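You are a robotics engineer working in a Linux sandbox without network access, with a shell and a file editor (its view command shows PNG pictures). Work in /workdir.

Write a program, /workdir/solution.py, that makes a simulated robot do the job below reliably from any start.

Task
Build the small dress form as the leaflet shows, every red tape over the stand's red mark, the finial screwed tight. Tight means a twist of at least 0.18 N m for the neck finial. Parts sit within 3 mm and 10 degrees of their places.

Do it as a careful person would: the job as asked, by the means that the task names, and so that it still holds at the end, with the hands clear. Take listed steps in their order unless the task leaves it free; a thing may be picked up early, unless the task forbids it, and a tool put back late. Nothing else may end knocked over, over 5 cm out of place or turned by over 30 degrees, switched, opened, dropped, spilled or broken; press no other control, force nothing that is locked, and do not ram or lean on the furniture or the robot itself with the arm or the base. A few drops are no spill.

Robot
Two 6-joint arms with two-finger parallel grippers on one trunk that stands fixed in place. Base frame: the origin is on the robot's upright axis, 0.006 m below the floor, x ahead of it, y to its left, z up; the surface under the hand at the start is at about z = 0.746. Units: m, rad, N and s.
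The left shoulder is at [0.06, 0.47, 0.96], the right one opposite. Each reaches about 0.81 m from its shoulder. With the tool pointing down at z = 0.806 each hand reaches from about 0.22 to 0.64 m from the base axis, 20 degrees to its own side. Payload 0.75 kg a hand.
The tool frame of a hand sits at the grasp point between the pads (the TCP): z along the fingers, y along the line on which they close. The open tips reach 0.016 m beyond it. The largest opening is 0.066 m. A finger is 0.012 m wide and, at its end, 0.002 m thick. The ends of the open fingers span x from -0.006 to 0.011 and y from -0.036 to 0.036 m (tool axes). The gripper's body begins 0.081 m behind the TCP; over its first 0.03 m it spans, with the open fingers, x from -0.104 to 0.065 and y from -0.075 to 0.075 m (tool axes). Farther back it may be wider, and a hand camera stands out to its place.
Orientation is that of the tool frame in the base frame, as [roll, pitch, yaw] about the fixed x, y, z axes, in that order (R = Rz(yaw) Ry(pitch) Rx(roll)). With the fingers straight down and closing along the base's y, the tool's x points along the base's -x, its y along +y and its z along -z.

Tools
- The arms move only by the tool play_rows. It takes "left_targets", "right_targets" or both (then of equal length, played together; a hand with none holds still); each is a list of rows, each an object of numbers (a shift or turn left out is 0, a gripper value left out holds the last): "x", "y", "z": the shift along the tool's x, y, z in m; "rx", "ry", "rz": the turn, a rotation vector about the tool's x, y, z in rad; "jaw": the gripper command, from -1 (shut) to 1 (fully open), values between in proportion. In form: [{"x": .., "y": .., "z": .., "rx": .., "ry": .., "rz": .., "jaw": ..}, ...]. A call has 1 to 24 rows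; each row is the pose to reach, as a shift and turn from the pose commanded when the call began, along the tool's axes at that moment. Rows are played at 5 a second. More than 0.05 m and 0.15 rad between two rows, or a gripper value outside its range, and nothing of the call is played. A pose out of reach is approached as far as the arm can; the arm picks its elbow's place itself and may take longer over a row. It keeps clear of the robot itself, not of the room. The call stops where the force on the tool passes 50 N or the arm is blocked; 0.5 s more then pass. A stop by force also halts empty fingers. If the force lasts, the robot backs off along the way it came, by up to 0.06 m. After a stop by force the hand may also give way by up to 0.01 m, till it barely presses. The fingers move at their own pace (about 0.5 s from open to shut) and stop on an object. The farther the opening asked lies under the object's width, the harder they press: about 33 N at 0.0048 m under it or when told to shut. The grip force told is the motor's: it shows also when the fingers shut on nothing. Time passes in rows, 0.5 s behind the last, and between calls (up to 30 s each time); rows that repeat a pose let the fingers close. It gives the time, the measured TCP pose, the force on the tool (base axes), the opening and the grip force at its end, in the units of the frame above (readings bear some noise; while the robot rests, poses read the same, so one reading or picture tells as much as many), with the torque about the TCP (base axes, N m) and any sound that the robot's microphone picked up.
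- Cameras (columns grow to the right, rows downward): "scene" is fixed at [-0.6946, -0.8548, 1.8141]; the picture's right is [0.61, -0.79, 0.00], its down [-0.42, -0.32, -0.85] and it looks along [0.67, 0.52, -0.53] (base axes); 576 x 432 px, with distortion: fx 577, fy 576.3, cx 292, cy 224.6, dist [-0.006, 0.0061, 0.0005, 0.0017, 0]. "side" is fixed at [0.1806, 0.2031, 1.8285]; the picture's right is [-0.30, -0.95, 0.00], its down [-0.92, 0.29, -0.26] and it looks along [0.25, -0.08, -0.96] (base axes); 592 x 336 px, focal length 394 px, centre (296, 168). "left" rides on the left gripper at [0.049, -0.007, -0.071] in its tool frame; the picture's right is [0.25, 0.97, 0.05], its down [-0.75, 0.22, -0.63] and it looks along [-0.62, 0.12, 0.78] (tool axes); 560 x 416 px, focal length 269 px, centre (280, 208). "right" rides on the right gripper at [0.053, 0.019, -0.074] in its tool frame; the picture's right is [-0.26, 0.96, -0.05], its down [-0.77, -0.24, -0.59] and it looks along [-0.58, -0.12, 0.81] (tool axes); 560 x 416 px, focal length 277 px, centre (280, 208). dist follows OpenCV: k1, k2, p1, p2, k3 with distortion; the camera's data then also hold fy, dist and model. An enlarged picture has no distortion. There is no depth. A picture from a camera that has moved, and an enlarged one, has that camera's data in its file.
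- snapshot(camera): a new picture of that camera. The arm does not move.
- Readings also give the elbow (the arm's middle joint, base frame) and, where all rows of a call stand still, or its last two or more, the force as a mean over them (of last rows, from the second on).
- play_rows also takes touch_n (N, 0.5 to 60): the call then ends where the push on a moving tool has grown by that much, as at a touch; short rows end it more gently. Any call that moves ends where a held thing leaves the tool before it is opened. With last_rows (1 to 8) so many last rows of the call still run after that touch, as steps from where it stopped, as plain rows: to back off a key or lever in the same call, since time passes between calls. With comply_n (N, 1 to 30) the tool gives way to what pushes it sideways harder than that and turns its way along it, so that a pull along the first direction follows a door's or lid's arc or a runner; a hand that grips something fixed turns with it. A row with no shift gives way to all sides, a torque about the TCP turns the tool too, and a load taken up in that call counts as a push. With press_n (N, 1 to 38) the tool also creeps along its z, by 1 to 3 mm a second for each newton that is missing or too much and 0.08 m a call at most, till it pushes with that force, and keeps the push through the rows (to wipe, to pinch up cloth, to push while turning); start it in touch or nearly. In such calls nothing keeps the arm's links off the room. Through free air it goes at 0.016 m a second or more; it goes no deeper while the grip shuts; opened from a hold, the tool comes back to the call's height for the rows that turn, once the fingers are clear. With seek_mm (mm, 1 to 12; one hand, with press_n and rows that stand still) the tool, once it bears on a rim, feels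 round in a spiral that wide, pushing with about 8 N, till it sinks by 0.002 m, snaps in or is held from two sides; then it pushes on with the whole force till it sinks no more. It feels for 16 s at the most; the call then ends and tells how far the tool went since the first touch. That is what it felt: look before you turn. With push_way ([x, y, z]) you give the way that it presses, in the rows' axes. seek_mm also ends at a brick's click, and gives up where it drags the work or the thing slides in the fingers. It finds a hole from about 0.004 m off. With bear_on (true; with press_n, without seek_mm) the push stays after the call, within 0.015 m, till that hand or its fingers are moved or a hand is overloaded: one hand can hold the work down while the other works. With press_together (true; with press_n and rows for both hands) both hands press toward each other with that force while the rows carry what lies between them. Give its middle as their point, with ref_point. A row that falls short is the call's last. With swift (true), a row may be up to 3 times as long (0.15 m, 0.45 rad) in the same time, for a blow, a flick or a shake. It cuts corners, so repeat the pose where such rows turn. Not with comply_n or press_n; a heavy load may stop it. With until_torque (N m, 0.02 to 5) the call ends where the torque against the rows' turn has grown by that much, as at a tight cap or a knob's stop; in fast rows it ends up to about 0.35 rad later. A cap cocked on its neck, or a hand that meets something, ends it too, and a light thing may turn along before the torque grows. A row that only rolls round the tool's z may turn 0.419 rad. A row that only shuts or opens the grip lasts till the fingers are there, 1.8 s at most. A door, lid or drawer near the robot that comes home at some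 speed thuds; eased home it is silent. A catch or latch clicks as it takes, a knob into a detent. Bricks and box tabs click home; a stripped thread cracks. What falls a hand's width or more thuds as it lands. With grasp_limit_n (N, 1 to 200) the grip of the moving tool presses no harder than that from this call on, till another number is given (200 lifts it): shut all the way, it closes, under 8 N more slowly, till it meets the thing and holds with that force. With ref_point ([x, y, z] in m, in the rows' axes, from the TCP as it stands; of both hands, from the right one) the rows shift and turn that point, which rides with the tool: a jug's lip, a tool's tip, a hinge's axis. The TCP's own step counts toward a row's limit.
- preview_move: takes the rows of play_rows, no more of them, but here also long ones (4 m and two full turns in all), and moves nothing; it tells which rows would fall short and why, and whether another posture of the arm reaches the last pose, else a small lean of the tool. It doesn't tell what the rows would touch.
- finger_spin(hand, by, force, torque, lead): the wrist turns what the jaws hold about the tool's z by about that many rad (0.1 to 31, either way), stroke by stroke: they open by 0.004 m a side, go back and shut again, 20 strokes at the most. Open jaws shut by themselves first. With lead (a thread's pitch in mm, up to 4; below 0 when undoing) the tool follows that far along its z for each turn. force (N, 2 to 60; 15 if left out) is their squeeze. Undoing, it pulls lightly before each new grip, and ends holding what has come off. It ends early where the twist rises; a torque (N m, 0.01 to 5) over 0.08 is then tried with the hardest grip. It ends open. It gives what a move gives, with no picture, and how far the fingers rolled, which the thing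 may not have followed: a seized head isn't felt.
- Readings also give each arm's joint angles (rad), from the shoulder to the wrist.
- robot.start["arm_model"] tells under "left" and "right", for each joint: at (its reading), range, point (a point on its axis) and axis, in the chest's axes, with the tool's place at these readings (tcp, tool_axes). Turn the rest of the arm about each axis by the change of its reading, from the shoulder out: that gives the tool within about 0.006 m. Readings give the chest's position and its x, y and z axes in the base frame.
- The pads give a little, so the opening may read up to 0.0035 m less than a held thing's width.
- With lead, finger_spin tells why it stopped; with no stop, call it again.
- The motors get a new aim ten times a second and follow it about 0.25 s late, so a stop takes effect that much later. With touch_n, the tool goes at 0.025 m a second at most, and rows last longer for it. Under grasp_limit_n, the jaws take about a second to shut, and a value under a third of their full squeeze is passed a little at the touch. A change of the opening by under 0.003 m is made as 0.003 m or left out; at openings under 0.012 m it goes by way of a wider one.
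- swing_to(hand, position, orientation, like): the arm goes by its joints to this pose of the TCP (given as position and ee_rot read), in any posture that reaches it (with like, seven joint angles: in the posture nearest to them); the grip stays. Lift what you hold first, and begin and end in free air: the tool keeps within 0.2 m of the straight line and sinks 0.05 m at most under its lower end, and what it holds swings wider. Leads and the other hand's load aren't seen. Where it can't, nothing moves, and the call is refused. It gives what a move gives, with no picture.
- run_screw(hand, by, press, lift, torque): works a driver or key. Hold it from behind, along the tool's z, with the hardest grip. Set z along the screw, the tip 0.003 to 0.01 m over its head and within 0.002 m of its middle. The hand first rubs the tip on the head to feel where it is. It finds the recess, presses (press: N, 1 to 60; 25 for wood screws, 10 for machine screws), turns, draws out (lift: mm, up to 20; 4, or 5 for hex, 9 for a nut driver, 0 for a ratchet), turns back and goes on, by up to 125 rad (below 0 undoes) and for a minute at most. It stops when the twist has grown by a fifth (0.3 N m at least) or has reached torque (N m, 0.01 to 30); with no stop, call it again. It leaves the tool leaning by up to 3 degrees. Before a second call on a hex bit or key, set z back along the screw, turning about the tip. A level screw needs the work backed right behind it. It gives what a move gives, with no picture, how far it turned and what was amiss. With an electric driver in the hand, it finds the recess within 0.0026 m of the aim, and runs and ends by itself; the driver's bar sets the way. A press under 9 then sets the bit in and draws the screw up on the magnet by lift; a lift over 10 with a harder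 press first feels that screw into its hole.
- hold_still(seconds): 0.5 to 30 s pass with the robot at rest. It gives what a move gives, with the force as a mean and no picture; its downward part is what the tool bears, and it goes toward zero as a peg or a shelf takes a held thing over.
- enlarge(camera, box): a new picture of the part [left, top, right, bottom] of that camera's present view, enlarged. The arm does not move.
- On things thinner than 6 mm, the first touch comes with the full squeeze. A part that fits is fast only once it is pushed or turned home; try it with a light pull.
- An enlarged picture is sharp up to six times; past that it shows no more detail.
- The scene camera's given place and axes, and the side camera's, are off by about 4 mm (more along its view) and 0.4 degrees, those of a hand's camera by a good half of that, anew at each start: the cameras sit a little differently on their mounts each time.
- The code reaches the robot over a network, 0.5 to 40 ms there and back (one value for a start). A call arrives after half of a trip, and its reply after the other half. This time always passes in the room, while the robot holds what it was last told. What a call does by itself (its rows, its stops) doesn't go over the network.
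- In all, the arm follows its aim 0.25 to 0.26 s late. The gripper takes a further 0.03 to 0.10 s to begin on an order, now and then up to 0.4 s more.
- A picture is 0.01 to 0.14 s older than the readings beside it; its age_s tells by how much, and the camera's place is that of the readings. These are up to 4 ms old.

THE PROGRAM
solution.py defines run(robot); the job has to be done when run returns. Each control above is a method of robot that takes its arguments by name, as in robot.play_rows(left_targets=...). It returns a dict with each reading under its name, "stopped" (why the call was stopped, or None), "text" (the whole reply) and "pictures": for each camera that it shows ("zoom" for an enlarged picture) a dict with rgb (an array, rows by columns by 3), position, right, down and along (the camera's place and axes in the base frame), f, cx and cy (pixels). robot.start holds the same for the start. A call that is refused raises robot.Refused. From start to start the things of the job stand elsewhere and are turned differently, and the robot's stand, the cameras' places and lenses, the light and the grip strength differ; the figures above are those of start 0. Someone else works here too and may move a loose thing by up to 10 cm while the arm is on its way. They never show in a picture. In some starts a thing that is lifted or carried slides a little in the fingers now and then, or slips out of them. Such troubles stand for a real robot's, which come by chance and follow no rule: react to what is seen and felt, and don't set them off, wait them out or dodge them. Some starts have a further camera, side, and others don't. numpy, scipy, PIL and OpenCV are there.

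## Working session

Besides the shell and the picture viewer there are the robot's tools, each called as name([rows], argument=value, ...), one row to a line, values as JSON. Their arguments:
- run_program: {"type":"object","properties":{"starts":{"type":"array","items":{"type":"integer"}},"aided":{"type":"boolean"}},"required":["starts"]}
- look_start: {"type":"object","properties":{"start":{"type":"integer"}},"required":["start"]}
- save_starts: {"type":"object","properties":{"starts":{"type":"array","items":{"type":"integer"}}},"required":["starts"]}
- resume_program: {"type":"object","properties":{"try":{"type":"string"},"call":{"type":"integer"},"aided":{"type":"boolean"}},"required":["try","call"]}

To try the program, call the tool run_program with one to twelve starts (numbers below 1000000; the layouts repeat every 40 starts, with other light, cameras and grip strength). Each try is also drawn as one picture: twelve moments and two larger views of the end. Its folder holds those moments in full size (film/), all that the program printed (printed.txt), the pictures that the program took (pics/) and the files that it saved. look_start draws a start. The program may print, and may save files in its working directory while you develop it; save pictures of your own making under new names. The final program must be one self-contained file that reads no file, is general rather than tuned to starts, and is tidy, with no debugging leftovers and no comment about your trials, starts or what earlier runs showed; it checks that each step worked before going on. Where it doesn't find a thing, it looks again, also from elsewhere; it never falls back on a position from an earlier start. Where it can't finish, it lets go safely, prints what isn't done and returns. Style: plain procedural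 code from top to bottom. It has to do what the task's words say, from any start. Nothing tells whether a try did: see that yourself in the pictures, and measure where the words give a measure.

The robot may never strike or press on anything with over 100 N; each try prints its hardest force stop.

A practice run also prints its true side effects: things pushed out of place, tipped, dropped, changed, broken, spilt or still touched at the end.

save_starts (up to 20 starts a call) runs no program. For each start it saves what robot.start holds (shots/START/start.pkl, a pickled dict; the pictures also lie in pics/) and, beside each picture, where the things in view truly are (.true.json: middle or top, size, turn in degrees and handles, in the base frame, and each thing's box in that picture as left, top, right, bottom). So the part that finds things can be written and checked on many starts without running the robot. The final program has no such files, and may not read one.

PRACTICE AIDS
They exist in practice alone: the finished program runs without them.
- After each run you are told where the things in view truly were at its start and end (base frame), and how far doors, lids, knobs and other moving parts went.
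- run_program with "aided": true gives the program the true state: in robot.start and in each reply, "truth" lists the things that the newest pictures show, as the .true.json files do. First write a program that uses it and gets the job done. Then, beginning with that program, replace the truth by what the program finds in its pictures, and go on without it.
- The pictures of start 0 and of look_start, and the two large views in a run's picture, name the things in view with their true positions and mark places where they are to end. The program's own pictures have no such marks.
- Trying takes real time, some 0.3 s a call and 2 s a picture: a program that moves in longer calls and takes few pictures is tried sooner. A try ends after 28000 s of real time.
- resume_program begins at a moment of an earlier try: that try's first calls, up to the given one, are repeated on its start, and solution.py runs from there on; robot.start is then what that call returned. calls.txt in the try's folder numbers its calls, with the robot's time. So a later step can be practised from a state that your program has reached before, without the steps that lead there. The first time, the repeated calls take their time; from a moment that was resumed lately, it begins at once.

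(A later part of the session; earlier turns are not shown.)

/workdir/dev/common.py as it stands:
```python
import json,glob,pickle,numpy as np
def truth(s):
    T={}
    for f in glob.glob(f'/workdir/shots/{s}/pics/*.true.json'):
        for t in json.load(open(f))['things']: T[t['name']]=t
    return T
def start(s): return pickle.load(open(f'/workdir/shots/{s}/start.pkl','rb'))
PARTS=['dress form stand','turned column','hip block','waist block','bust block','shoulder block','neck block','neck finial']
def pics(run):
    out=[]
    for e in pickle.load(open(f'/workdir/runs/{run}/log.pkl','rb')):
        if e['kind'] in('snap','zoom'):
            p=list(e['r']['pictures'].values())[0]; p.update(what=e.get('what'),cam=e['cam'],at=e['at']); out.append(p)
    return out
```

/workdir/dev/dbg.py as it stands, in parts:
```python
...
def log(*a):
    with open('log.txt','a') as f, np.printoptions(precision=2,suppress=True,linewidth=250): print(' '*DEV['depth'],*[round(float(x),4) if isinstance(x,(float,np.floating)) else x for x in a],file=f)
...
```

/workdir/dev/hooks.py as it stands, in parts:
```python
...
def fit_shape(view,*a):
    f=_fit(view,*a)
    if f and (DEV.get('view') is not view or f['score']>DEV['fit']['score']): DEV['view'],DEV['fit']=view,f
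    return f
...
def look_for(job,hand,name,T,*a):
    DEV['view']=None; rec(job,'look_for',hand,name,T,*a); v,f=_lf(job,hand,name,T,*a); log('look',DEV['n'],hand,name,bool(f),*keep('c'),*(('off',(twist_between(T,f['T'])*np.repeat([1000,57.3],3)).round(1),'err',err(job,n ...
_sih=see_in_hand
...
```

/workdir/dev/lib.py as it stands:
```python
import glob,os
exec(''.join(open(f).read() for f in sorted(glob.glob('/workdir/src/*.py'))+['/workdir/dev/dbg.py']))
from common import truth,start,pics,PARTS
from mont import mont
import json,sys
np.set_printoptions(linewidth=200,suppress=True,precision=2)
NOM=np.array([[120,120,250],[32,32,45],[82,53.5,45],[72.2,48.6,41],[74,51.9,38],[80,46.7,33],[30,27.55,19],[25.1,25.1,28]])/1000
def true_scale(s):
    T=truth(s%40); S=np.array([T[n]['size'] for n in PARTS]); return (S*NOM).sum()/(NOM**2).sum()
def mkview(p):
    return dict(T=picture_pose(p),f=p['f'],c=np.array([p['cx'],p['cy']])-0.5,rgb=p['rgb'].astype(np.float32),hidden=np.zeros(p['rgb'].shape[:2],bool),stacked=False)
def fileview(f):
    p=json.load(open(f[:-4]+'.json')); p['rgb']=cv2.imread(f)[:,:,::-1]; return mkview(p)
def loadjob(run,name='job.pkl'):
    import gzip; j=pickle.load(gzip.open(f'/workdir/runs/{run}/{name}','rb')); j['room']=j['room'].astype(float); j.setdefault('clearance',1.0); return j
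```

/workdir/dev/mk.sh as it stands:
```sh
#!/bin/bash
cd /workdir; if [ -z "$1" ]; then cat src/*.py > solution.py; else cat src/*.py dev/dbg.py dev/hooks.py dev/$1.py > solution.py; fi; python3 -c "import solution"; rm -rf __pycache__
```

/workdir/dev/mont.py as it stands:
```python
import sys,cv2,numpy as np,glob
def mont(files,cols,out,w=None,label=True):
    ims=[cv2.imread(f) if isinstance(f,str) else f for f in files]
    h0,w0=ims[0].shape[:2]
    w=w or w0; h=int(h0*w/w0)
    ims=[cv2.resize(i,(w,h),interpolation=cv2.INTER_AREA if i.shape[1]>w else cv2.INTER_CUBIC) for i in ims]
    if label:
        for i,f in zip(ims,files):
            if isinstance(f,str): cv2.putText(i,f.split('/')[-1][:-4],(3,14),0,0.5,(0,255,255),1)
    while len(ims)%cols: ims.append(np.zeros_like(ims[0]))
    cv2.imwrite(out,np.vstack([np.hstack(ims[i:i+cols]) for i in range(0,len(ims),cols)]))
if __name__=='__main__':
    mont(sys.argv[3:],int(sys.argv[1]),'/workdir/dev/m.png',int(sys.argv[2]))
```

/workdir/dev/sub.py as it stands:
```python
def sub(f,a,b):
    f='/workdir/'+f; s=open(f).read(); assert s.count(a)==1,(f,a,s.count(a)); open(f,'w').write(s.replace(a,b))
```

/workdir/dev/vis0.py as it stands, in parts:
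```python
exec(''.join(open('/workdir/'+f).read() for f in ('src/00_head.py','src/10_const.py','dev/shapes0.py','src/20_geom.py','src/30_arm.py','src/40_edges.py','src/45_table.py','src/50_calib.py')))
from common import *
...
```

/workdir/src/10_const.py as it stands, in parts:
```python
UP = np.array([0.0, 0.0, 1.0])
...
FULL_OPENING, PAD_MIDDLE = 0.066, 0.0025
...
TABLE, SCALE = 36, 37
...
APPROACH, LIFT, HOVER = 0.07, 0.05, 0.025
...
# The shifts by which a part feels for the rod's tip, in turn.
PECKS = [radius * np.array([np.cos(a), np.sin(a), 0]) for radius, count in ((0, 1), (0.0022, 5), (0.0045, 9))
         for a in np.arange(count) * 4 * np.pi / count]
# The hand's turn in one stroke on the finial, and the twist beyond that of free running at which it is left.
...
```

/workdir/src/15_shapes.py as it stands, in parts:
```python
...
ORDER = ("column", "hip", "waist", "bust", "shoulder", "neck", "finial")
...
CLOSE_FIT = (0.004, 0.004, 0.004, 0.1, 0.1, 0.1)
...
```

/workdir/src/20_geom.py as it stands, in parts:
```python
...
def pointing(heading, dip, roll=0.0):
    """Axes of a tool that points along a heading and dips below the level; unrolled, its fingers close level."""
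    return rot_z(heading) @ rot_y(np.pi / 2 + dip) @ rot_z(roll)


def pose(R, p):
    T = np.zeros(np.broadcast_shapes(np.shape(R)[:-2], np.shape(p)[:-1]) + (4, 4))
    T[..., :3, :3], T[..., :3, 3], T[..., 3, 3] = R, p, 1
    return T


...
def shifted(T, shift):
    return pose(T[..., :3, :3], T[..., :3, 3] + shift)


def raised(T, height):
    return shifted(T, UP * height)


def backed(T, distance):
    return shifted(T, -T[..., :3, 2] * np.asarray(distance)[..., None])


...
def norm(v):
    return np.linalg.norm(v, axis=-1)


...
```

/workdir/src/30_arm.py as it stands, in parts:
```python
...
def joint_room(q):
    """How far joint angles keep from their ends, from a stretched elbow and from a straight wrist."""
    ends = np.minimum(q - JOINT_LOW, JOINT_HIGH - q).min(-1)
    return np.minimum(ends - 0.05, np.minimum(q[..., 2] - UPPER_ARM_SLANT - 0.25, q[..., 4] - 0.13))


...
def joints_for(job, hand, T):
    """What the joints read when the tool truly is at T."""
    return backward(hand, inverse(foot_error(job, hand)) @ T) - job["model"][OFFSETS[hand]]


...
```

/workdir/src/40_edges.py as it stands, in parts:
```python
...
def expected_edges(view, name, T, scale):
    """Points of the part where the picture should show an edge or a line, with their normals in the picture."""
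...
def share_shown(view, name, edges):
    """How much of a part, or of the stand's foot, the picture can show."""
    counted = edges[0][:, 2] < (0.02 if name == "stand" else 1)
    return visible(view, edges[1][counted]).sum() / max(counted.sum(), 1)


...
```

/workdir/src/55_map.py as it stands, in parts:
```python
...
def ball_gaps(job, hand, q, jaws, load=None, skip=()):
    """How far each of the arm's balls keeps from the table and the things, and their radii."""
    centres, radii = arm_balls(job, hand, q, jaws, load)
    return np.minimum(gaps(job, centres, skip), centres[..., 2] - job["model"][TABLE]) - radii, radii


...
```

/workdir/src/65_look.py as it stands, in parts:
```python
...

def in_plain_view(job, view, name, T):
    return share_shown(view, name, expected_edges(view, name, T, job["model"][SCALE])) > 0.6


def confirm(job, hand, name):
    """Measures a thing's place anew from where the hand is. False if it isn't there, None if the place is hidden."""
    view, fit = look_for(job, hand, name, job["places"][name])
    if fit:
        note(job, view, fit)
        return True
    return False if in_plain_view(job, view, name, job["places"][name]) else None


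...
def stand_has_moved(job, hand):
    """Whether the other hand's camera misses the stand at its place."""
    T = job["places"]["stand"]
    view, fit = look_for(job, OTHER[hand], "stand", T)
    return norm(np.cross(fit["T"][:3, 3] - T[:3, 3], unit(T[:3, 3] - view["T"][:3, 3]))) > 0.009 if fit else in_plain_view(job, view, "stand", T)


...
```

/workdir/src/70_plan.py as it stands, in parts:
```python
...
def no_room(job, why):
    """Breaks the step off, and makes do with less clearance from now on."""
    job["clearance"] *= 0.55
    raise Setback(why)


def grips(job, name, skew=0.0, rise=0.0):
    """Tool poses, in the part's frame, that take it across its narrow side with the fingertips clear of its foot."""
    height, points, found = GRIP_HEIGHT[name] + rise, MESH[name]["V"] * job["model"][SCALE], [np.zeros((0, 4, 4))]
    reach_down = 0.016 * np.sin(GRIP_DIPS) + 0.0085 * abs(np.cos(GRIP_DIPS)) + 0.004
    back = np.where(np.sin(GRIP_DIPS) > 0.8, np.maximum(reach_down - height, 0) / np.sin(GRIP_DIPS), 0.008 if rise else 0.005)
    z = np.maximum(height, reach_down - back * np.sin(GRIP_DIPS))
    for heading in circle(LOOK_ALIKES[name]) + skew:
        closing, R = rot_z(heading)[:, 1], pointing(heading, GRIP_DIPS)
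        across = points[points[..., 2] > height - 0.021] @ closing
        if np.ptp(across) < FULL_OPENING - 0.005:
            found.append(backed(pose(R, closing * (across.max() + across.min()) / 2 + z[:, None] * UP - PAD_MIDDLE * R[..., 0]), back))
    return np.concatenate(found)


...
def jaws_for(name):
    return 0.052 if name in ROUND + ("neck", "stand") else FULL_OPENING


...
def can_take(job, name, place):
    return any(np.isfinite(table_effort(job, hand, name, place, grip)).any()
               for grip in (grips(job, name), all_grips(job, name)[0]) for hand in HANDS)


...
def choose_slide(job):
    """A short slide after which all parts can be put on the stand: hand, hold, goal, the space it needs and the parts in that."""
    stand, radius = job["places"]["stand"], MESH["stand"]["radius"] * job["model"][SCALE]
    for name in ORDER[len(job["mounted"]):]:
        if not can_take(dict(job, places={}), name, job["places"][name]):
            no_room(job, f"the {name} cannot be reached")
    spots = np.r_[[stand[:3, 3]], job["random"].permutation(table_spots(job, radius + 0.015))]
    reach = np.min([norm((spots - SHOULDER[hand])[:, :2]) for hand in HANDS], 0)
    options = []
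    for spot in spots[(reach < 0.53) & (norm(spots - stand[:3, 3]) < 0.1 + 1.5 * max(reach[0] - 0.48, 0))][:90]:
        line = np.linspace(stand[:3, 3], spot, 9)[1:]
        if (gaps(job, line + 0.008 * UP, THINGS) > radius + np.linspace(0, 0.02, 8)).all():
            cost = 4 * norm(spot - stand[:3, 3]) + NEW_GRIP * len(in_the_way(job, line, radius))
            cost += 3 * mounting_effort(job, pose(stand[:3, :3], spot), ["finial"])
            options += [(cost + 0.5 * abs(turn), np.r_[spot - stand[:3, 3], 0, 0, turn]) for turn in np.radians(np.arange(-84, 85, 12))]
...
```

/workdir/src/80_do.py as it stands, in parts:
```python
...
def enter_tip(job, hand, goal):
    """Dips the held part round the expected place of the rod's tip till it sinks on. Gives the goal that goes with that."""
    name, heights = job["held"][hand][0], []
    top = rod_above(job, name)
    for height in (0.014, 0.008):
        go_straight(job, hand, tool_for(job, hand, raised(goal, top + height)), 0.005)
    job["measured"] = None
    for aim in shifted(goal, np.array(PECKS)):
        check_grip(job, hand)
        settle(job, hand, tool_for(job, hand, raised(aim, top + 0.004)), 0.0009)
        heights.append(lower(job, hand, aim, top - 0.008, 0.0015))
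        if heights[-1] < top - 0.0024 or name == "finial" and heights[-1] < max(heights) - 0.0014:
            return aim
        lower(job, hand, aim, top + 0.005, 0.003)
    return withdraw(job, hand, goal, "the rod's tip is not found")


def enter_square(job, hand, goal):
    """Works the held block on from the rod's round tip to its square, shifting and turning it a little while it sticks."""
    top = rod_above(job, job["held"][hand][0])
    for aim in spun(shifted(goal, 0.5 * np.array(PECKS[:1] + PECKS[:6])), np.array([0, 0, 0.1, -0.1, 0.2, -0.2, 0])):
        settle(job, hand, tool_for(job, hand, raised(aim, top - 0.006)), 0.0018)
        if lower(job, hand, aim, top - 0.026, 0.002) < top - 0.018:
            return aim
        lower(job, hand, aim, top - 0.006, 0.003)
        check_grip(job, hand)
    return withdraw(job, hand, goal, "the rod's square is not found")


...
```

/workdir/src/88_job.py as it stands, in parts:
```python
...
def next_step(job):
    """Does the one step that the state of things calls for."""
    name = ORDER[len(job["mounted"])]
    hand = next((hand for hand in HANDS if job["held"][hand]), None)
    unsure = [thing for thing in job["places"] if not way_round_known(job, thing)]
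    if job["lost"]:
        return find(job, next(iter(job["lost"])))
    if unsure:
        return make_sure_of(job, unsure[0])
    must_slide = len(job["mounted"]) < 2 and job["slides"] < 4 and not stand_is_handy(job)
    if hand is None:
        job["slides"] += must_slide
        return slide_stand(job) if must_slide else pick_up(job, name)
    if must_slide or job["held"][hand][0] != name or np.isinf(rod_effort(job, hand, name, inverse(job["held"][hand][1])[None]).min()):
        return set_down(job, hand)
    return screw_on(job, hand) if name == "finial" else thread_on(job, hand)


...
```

View /workdir/dev/m.png

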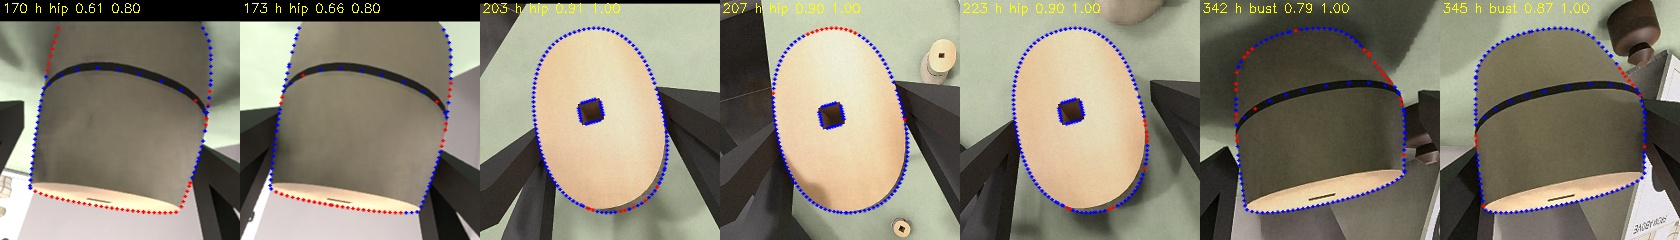

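```bash
cd /workdir/dev && python3 - <<'E'
from lib import *
job=loadjob('030_start9','job0.pkl'); name='column'; P=job['places'][name]; print(P[:3,3],job['model'][:6])
for z,back in ((0.0225,0.005),(0.041,0.008),(0.041,0.011)):
  for dip in (10,15,20,24,28,34,139,146,152):
    R=pointing(np.radians(np.arange(0,360,5)),np.radians(dip)); T=backed(pose(R,P[:3,3]+z*UP-PAD_MIDDLE*R[...,0]),np.full(72,back))
    q=joints_for(job,'left',np.stack([backed(T,APPROACH),backed(T,APPROACH/2),T,raised(T,LIFT)],-3)); room=joint_room(q).min(-1); jump=abs(np.diff(q,axis=-2)).max((-1,-2))
    gap,radii=ball_gaps(job,'left',q,jaws_for(name),skip={name}); ease=(gap/(0.0015+0.25*radii)).min((-1,-2))
    ok=(ease>0.5)&(jump<0.8)
    if ok.any(): i=np.where(ok,room,-9).argmax(); print(z,back,dip,'head',i*5,'room %.3f ease %.1f'%(room[i],ease[i]),q[i,2])
E
grep -n -A28 "screw_on" ../runs/030_start16/log.txt | cut -c1-150 | head -60
```

```text
[0.74 0.18 0.73] [ 0.    0.    0.   -0.   -0.02 -0.06]
0.0225 0.005 20 head 120 room -0.354 ease 0.6 [ 0.53  1.53  0.2  -0.79  2.45  2.36]
0.0225 0.005 24 head 120 room -0.340 ease 1.4 [ 0.52  1.51  0.2  -0.73  2.41  2.4 ]
0.0225 0.005 28 head 350 room -0.063 ease 0.5 [ 0.47  1.23  0.87 -1.67  0.28  1.88]
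0.0225 0.005 34 head 350 room -0.067 ease 0.5 [ 0.46  1.24  0.79 -1.02  0.31  1.22]
0.0225 0.005 139 head 175 room -0.126 ease 0.8 [ 0.48  1.3   0.61 -0.64  0.53 -2.23]
0.0225 0.005 146 head 0 room -0.310 ease 0.9 [0.32 1.48 0.2  0.39 2.4  0.54]
0.0225 0.005 152 head 305 room -0.330 ease 1.4 [ 0.51  1.5   0.2  -0.6   2.41 -0.62]
0.041 0.008 10 head 120 room -0.443 ease 0.9 [ 0.53  1.54  0.2  -1.    2.55  2.21]
0.041 0.008 15 head 120 room -0.405 ease 1.1 [ 0.53  1.52  0.2  -0.9   2.51  2.28]
0.041 0.008 20 head 350 room -0.022 ease 1.5 [ 0.48  1.19  0.99 -2.26  0.4   2.46]
0.041 0.008 24 head 350 room -0.008 ease 1.3 [ 0.47  1.18  0.96 -2.02  0.33  2.23]
0.041 0.008 28 head 350 room -0.001 ease 1.1 [ 0.47  1.17  0.93 -1.66  0.28  1.86]
0.041 0.008 34 head 350 room -0.005 ease 0.7 [ 0.47  1.18  0.85 -1.    0.31  1.21]
0.041 0.008 139 head 175 room -0.060 ease 1.3 [ 0.48  1.23  0.67 -0.64  0.53 -2.23]
0.041 0.008 146 head 170 room -0.002 ease 0.6 [ 0.47  1.17  0.87 -1.06  0.3  -1.87]
0.041 0.008 152 head 300 room -0.309 ease 1.4 [ 0.52  1.48  0.2  -0.68  2.38 -0.72]
0.041 0.011 10 head 120 room -0.445 ease 0.8 [ 0.54  1.54  0.2  -1.    2.55  2.21]
0.041 0.011 15 head 210 room -0.354 ease 0.5 [ 0.21  1.53  0.2   1.06  2.32 -1.98]
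0.041 0.011 20 head 350 room -0.009 ease 1.8 [ 0.48  1.18  1.01 -2.28  0.4   2.49]
0.041 0.011 24 head 350 room 0.005 ease 1.6 [ 0.48  1.17  0.99 -2.05  0.33  2.26]
0.041 0.011 28 head 350 room 0.013 ease 1.3 [ 0.47  1.16  0.95 -1.69  0.29  1.9 ]
0.041 0.011 34 head 350 room 0.010 ease 0.9 [ 0.47  1.16  0.87 -1.03  0.3   1.24]
0.041 0.011 139 head 175 room -0.042 ease 1.5 [ 0.48  1.21  0.71 -0.66  0.52 -2.22]
0.041 0.011 146 head 170 room 0.012 ease 0.8 [ 0.47  1.16  0.89 -1.09  0.3  -1.84]
0.041 0.011 152 head 300 room -0.307 ease 1.4 [ 0.53  1.48  0.2  -0.68  2.39 -0.72]
160: > screw_on left call 533 t 821 cpu 56
161-  look 536 right stand True 0.98 0.77 off [-0.1  1.  -1.4 -0.1  0.1  0.1] err [-1.4  2.1 -1.2 -0.   0. ]
162-  in hand 537 finial 0.94 1.0 opening 0.0242 moved [ 0.  -0.7 -0.9  0.1 -0.  -0. ] err [-1.9  0.1  0.8  0.   0. ]
163-  look 538 left neck False 0.99 0.22 plain False
164-  in hand 541 finial 0.91 1.0 opening 0.0242 moved [-0.1  0.6  0.5 -0.1  0.   0. ] err [-1.9  0.8  1.   0.   0. ]
165-  AT TIP finial left true miss [-0.05  0.03] yaw 0.0
166-  lower 1 (tip-8) lag 8.4 [ 1.56 -0.26] [4.7, -6.3, 6.6]
167-  lower 14 (tip+5) lag 0.2 [1.23 0.34] [-6.2, 7.4, -4.0]
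168-  in hand 548 finial 0.89 1.0 opening 0.0242 moved [-0.2 -0.2 -0.2  0.   0.   0. ] err [-1.3  1.2  0.9  0.   0. ]
169-  AT TIP finial left true miss [ 3.12 -0.09] yaw 0.0
170-  lower 1 (tip-8) lag 8.3 [ 0.94 -0.51] [6.6, -7.9, 6.4]
171-  lower 14 (tip+5) lag -0.4 [0.01 0.86] [-6.2, 7.1, -3.4]
172-  in hand 555 finial 0.89 1.0 opening 0.0242 moved [-0.3  0.   0.  -0.   0.   0. ] err [-1.4  1.   0.6  0.   0. ]
173-  AT TIP finial left true miss [-0.94  1.94] yaw 0.0
174-  lower 1 (tip-8) lag 8.1 [0.59 0.01] [4.9, -5.8, 6.7]
175-  lower 14 (tip+5) lag -0.9 [-0.43 -0.41] [-5.2, 6.0, -2.9]
176-  in hand 562 finial 0.88 1.0 opening 0.0242 moved [-0.1  0.1  0.2 -0.   0.   0. ] err [-2.6  1.1  1.2  0.   0. ]
177-  AT TIP finial left true miss [ 1.08 -1.98] yaw 0.0
178-  lower 1 (tip-8) lag 8.5 [ 0.   -0.33] [5.6, -7.8, 6.0]
179-  lower 14 (tip+5) lag -0.8 [-0.35  0.04] [-5.8, 7.3, -4.1]
180-  in hand 568 finial 0.92 1.0 opening 0.0242 moved [ 0.5 -0.2  0.1  0.   0.   0. ] err [-1.5  0.9  1.2  0.   0. ]
181-  AT TIP finial left true miss [1.06 2.  ] yaw 0.0
182-  lower 1 (tip-8) lag 8.6 [0.02 0.09] [5.5, -7.3, 6.6]
183-  lower 14 (tip+5) lag -1.5 [-0.79  1.35] [-5.8, 6.4, -3.1]
184-  in hand 574 finial 0.87 1.0 opening 0.0242 moved [-0.2 -0.1  0.  -0.   0.   0. ] err [-1.7  0.5  0.5  0.   0. ]
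185-  AT TIP finial left true miss [-0.93 -1.1 ] yaw 0.0
186-  lower 1 (tip-8) lag 8.5 [ 0.09 -0.09] [5.8, -7.4, 6.6]
187-  lower 14 (tip+5) lag -1.7 [-0.01  1.11] [-6.3, 7.9, -3.4]
188-  in hand 587 finial 0.88 1.0 opening 0.0242 moved [ 0.2  0.3 -0.  -0.   0.  -0. ] err [-2.   1.3  1.3  0.   0. ]
--
226: > screw_on left call 654 t 926 cpu 59
227-  look 656 left stand False 0.93 0.43 plain False
228-  look 659 left stand True 0.98 0.51 off [-0.1 -0.7 -1.3  0.  -0.   0.1] err [-1.4  0.4 -1.1 -0.   0. ]
229-  look 661 left stand False 0.99 0.45 plain False
230-  look 664 left stand False 0.52 0.45 plain False
231-  look 667 left stand True 0.98 0.66 off [-0.5  0.8 -0.1  0.  -0.1 -0.1] err [-2.   1.2  0.1 -0.1  0. ]
232-  look 669 right stand True 0.98 0.76 off [ 0.2  1.2 -1.4 -0.1  0.1 -0. ] err [-1.5  2.  -1.2 -0.1  0. ]
233-  in hand 670 finial 0.94 1.0 opening 0.0242 moved [ 0.2 -0.1 -0.1  0.   0.   0. ] err [-1.3  1.1  0.8  0.   0. ]
234-  look 671 left neck False 0.99 0.24 plain False
235-  in hand 674 finial 0.9 1.0 opening 0.0242 moved [-0.3 -0.1 -0.1  0.   0.   0. ] err [-2.1  0.8  1.1  0.   0. ]
236-  AT TIP finial left true miss [-0.87 -0.02] yaw 0.0
237-  lower 1 (tip-8) lag 4.9 [ 0.16 -0.11] [-2.7, 4.3, 11.3]
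238-  STROKE 680 2.99 above 6.2 free 0.035 felt [2] 0.0242 z 19.0 [0.379, 0.064, 1.001] -110.0 -167.0
239-  look 685 left finial True 0.96 1.0 off [-0.2  0.5 -0.3 -0.2  0.1  0.9] err [-1.7  1.3  0.5  0.   0. ]
240-  STROKE 689 2.99 above 5.9 free 0.035 felt [-4] 0.0242 z 21.7 [0.379, 0.064, 1.0] 79.0 -167.0
241-  look 693 left finial True 0.97 1.0 off [-0.1 -0.1 -0.7 -0.3  0.1 -0.3] err [-1.7  1.2  0.9 -0.   0. ]
242-  STROKE 697 2.98 above 5.2 free 0.035 felt [-2] 0.0245 z 21.8 [0.379, 0.065, 1.0] -93.0 -167.0
243-  look 701 left finial True 0.96 1.0 off [ 0.3 -0.1 -0.5 -0.1  0.2  0.2] err [-1.4  1.2  0.3  0.   0. ]
244-  STROKE 704 2.99 above 4.7 free 0.035 felt [-2] 0.0247 z 21.9 [0.379, 0.064, 0.999] 96.0 -167.0
245-  look 708 left finial True 0.98 1.0 off [-0.2 -0.2 -0.1 -0.4  0.1 -0.8] err [-1.5  1.   1.2 -0.   0. ]
246-  STROKE 711 2.99 above 4.6 free 0.035 felt [-2] 0.0245 z 21.8 [0.379, 0.064, 0.999] -75.0 -167.0
247-  look 715 left finial True 0.98 1.0 off [-0.2  0.1 -0.7 -0.2  0.  -1.3] err [-1.7  1.3  0.5  0.   0. ]
248-  STROKE 720 2.99 above 3.8 free 0.0275 felt [-2] 0.0242 z 21.1 [0.379, 0.065, 0.998] 114.0 -167.0
249-  look 724 left finial True 0.95 1.0 off [-0.  -0.1 -0.4 -0.2  0.2 -0.8] err [-1.7  1.3  1.  -0.   0. ]
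250-  STROKE 727 2.98 above 3.4 free 0.02 felt [5] 0.0245 z 21.8 [0.379, 0.064, 0.998] -58.0 -167.0
251-  look 731 left finial True 0.98 1.0 off [ 0.  -0.  -0.5 -0.3 -0.  -0.8] err [-1.6  1.3  0.5  0.   0. ]
252-  STROKE 735 2.99 above 2.9 free 0.0275 felt [-2] 0.0247 z 20.6 [0.379, 0.065, 0.997] 130.0 -167.0
253-  look 739 left finial True 0.95 1.0 off [-0.1  0.  -0.5 -0.1  0.2  0.4] err [-1.7  0.4  1.1 -0.   0. ]
254-  STROKE 745 2.99 above 2.4 free 0.02 felt [2] 0.0247 z 21.4 [0.379, 0.064, 0.997] -40.0 -167.0
```

```bash
cd /workdir/dev && cat > pecks.py <<'E'
import re,glob,sys,numpy as np
R={}
for pre in sys.argv[1:]:
  for f in glob.glob(f'/workdir/runs/{pre}_*/log.txt'):
    L=open(f).read().split('\n'); cur=None
    for i,l in enumerate(L):
        if '> thread_on' in l or '> screw_on' in l: cur=[]
        m=re.search(r'AT TIP (\w+) \w+ true miss \[(.*?)\] yaw (\S+)',l)
        if m:
            if not cur: R.setdefault(m[1],[]).append(cur)
            n=re.search(r'lag (\S+) \[(.*?)\]',L[i+1]); cur.append((np.linalg.norm(np.array(m[2].split(),float)),float(m[3]),float(n[1]) if n else 0,np.linalg.norm(np.array(n[2].split(),float)) if n else 0))
for n,r in R.items():
    print(n,'pecks',sorted(len(c) for c in r),'first miss',np.percentile([c[0][0] for c in r],[50,90,100]).round(1),'yaw',np.percentile([abs(c[0][1]) for c in r],[50,90,100]).round(1))
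print(sorted((round(p[0],1),p[2]) for c in R['finial'] for p in c if p[0]<2.2))
E
python3 pecks.py 029 030 | sed 's/np.float64//g'
```

```text
column pecks [1, 1, 1, 1, 1, 1, 1, 1, 1, 1, 1, 1, 1, 1, 1, 1, 1, 1, 1, 1, 1, 1, 1, 1, 1] first miss [1.  1.9 2.3] yaw [0. 0. 0.]
hip pecks [1, 1, 1, 1, 1, 1, 1, 1, 1, 1, 1, 1, 1, 1, 1, 1, 1, 1, 1, 1, 1, 1] first miss [  1.    1.5 121.3] yaw [  0.2   0.9 108.1]
waist pecks [1, 1, 1, 1, 1, 1, 1, 1, 1, 1, 1, 1, 1, 1, 1, 1, 1, 1, 1, 3] first miss [  1.3   1.8 216.7] yaw [  0.3   1.6 158. ]
bust pecks [1, 1, 1, 1, 1, 1, 1, 1, 1, 1, 1, 1, 1, 1, 1, 1, 1, 1, 1, 1, 1, 3, 3, 3, 3, 3, 6, 9] first miss [  1.2   3.5 139.8] yaw [ 2.  11.9 95.2]
shoulder pecks [1, 1, 1, 1, 1, 1, 1, 1, 1, 1, 1, 1, 1, 1, 1, 1, 1, 1] first miss [  0.8   1.6 205.8] yaw [ 0.2  0.9 86. ]
neck pecks [1, 1, 1, 1, 1, 1, 1, 1, 1, 1, 1, 1, 1, 1, 1, 1, 1, 2, 4, 4, 4, 10, 10, 15, 15, 15, 15] first miss [  1.4  10.8 147.9] yaw [  0.3   1.  158. ]
finial pecks [1, 1, 1, 1, 1, 1, 1, 1, 1, 1, 3, 3, 3, 4, 4, 4, 15] first miss [  0.9   1.4 139.5] yaw [0. 0. 0.]
[((0.0), 4.1), ((0.0), 4.9), ((0.1), 3.8), ((0.1), 5.5), ((0.1), 6.7), ((0.1), 8.4), ((0.2), 5.9), ((0.9), 4.9), ((0.9), 4.9), ((0.9), 5.2), ((0.9), 5.4), ((1.0), 4.1), ((1.0), 7.4), ((1.1), 6.9), ((1.4), 3.1), ((1.4), 4.3), ((1.4), 4.6), ((1.4), 5.8), ((1.4), 6.9), ((1.4), 8.5), ((1.9), 6.7), ((2.0), 7.8), ((2.0), 7.8), ((2.2), 2.9), ((2.2), 8.1)]
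```

```bash
cd /workdir/dev && python3 - <<'E'
from sub import sub
sub('src/70_plan.py','''    for name in ORDER[len(job["mounted"]):]:
        if not can_take(dict(job, places={}), name, job["places"][name]):
            no_room(job, f"the {name} cannot be reached")
''','')
sub('src/70_plan.py','0.008 if rise else 0.005','0.01 if rise else 0.005')
sub('src/88_job.py','''    must_slide =''','''    for other in set(job["places"]) - {"stand"}:
        if not can_take(dict(job, places={}), other, job["places"][other]):
            no_room(job, f"the {other} cannot be reached")
    must_slide =''')
sub('src/80_do.py','''    for aim in shifted(goal, np.array(PECKS)):''','''    for aim in shifted(goal, PECKS * (0.55 if name == "finial" else 1)):''')
sub('src/80_do.py','''0.5 * np.array(PECKS[:1] + PECKS[:6])''','''0.5 * np.r_[PECKS[:1], PECKS[:6]]''')
sub('src/10_const.py','''PECKS = [radius * np.array([np.cos(a), np.sin(a), 0]) for radius, count in ((0, 1), (0.0022, 5), (0.0045, 9))
         for a in np.arange(count) * 4 * np.pi / count]''','''PECKS = np.array([(radius * np.cos(a), radius * np.sin(a), 0) for radius, count in ((0, 1), (0.0022, 5), (0.0045, 9))
                  for a in np.arange(count) * 4 * np.pi / count])''')
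f='src/65_look.py'
sub(f,'''def in_plain_view(job, view, name, T):
    return share_shown(view, name, expected_edges(view, name, T, job["model"][SCALE])) > 0.6
''','''def is_missing(job, view, name, T):
    """Whether the view shows the thing's place plainly, and hardly a trace of the thing."""
    fit = fit_shape(view, name, T, job["model"][SCALE], CLOSE_FIT, 3)
    return bool(fit and fit["share"] > 0.6 and fit["score"] < 0.5)
''')
sub(f,'False if in_plain_view(','False if is_missing(')
sub(f,'else in_plain_view(','else is_missing(')
sub('dev/hooks.py',"('plain',in_plain_view(","('missing',is_missing(")
E
cd ..; dev/mk.sh t10
```

```text
(no output)
```

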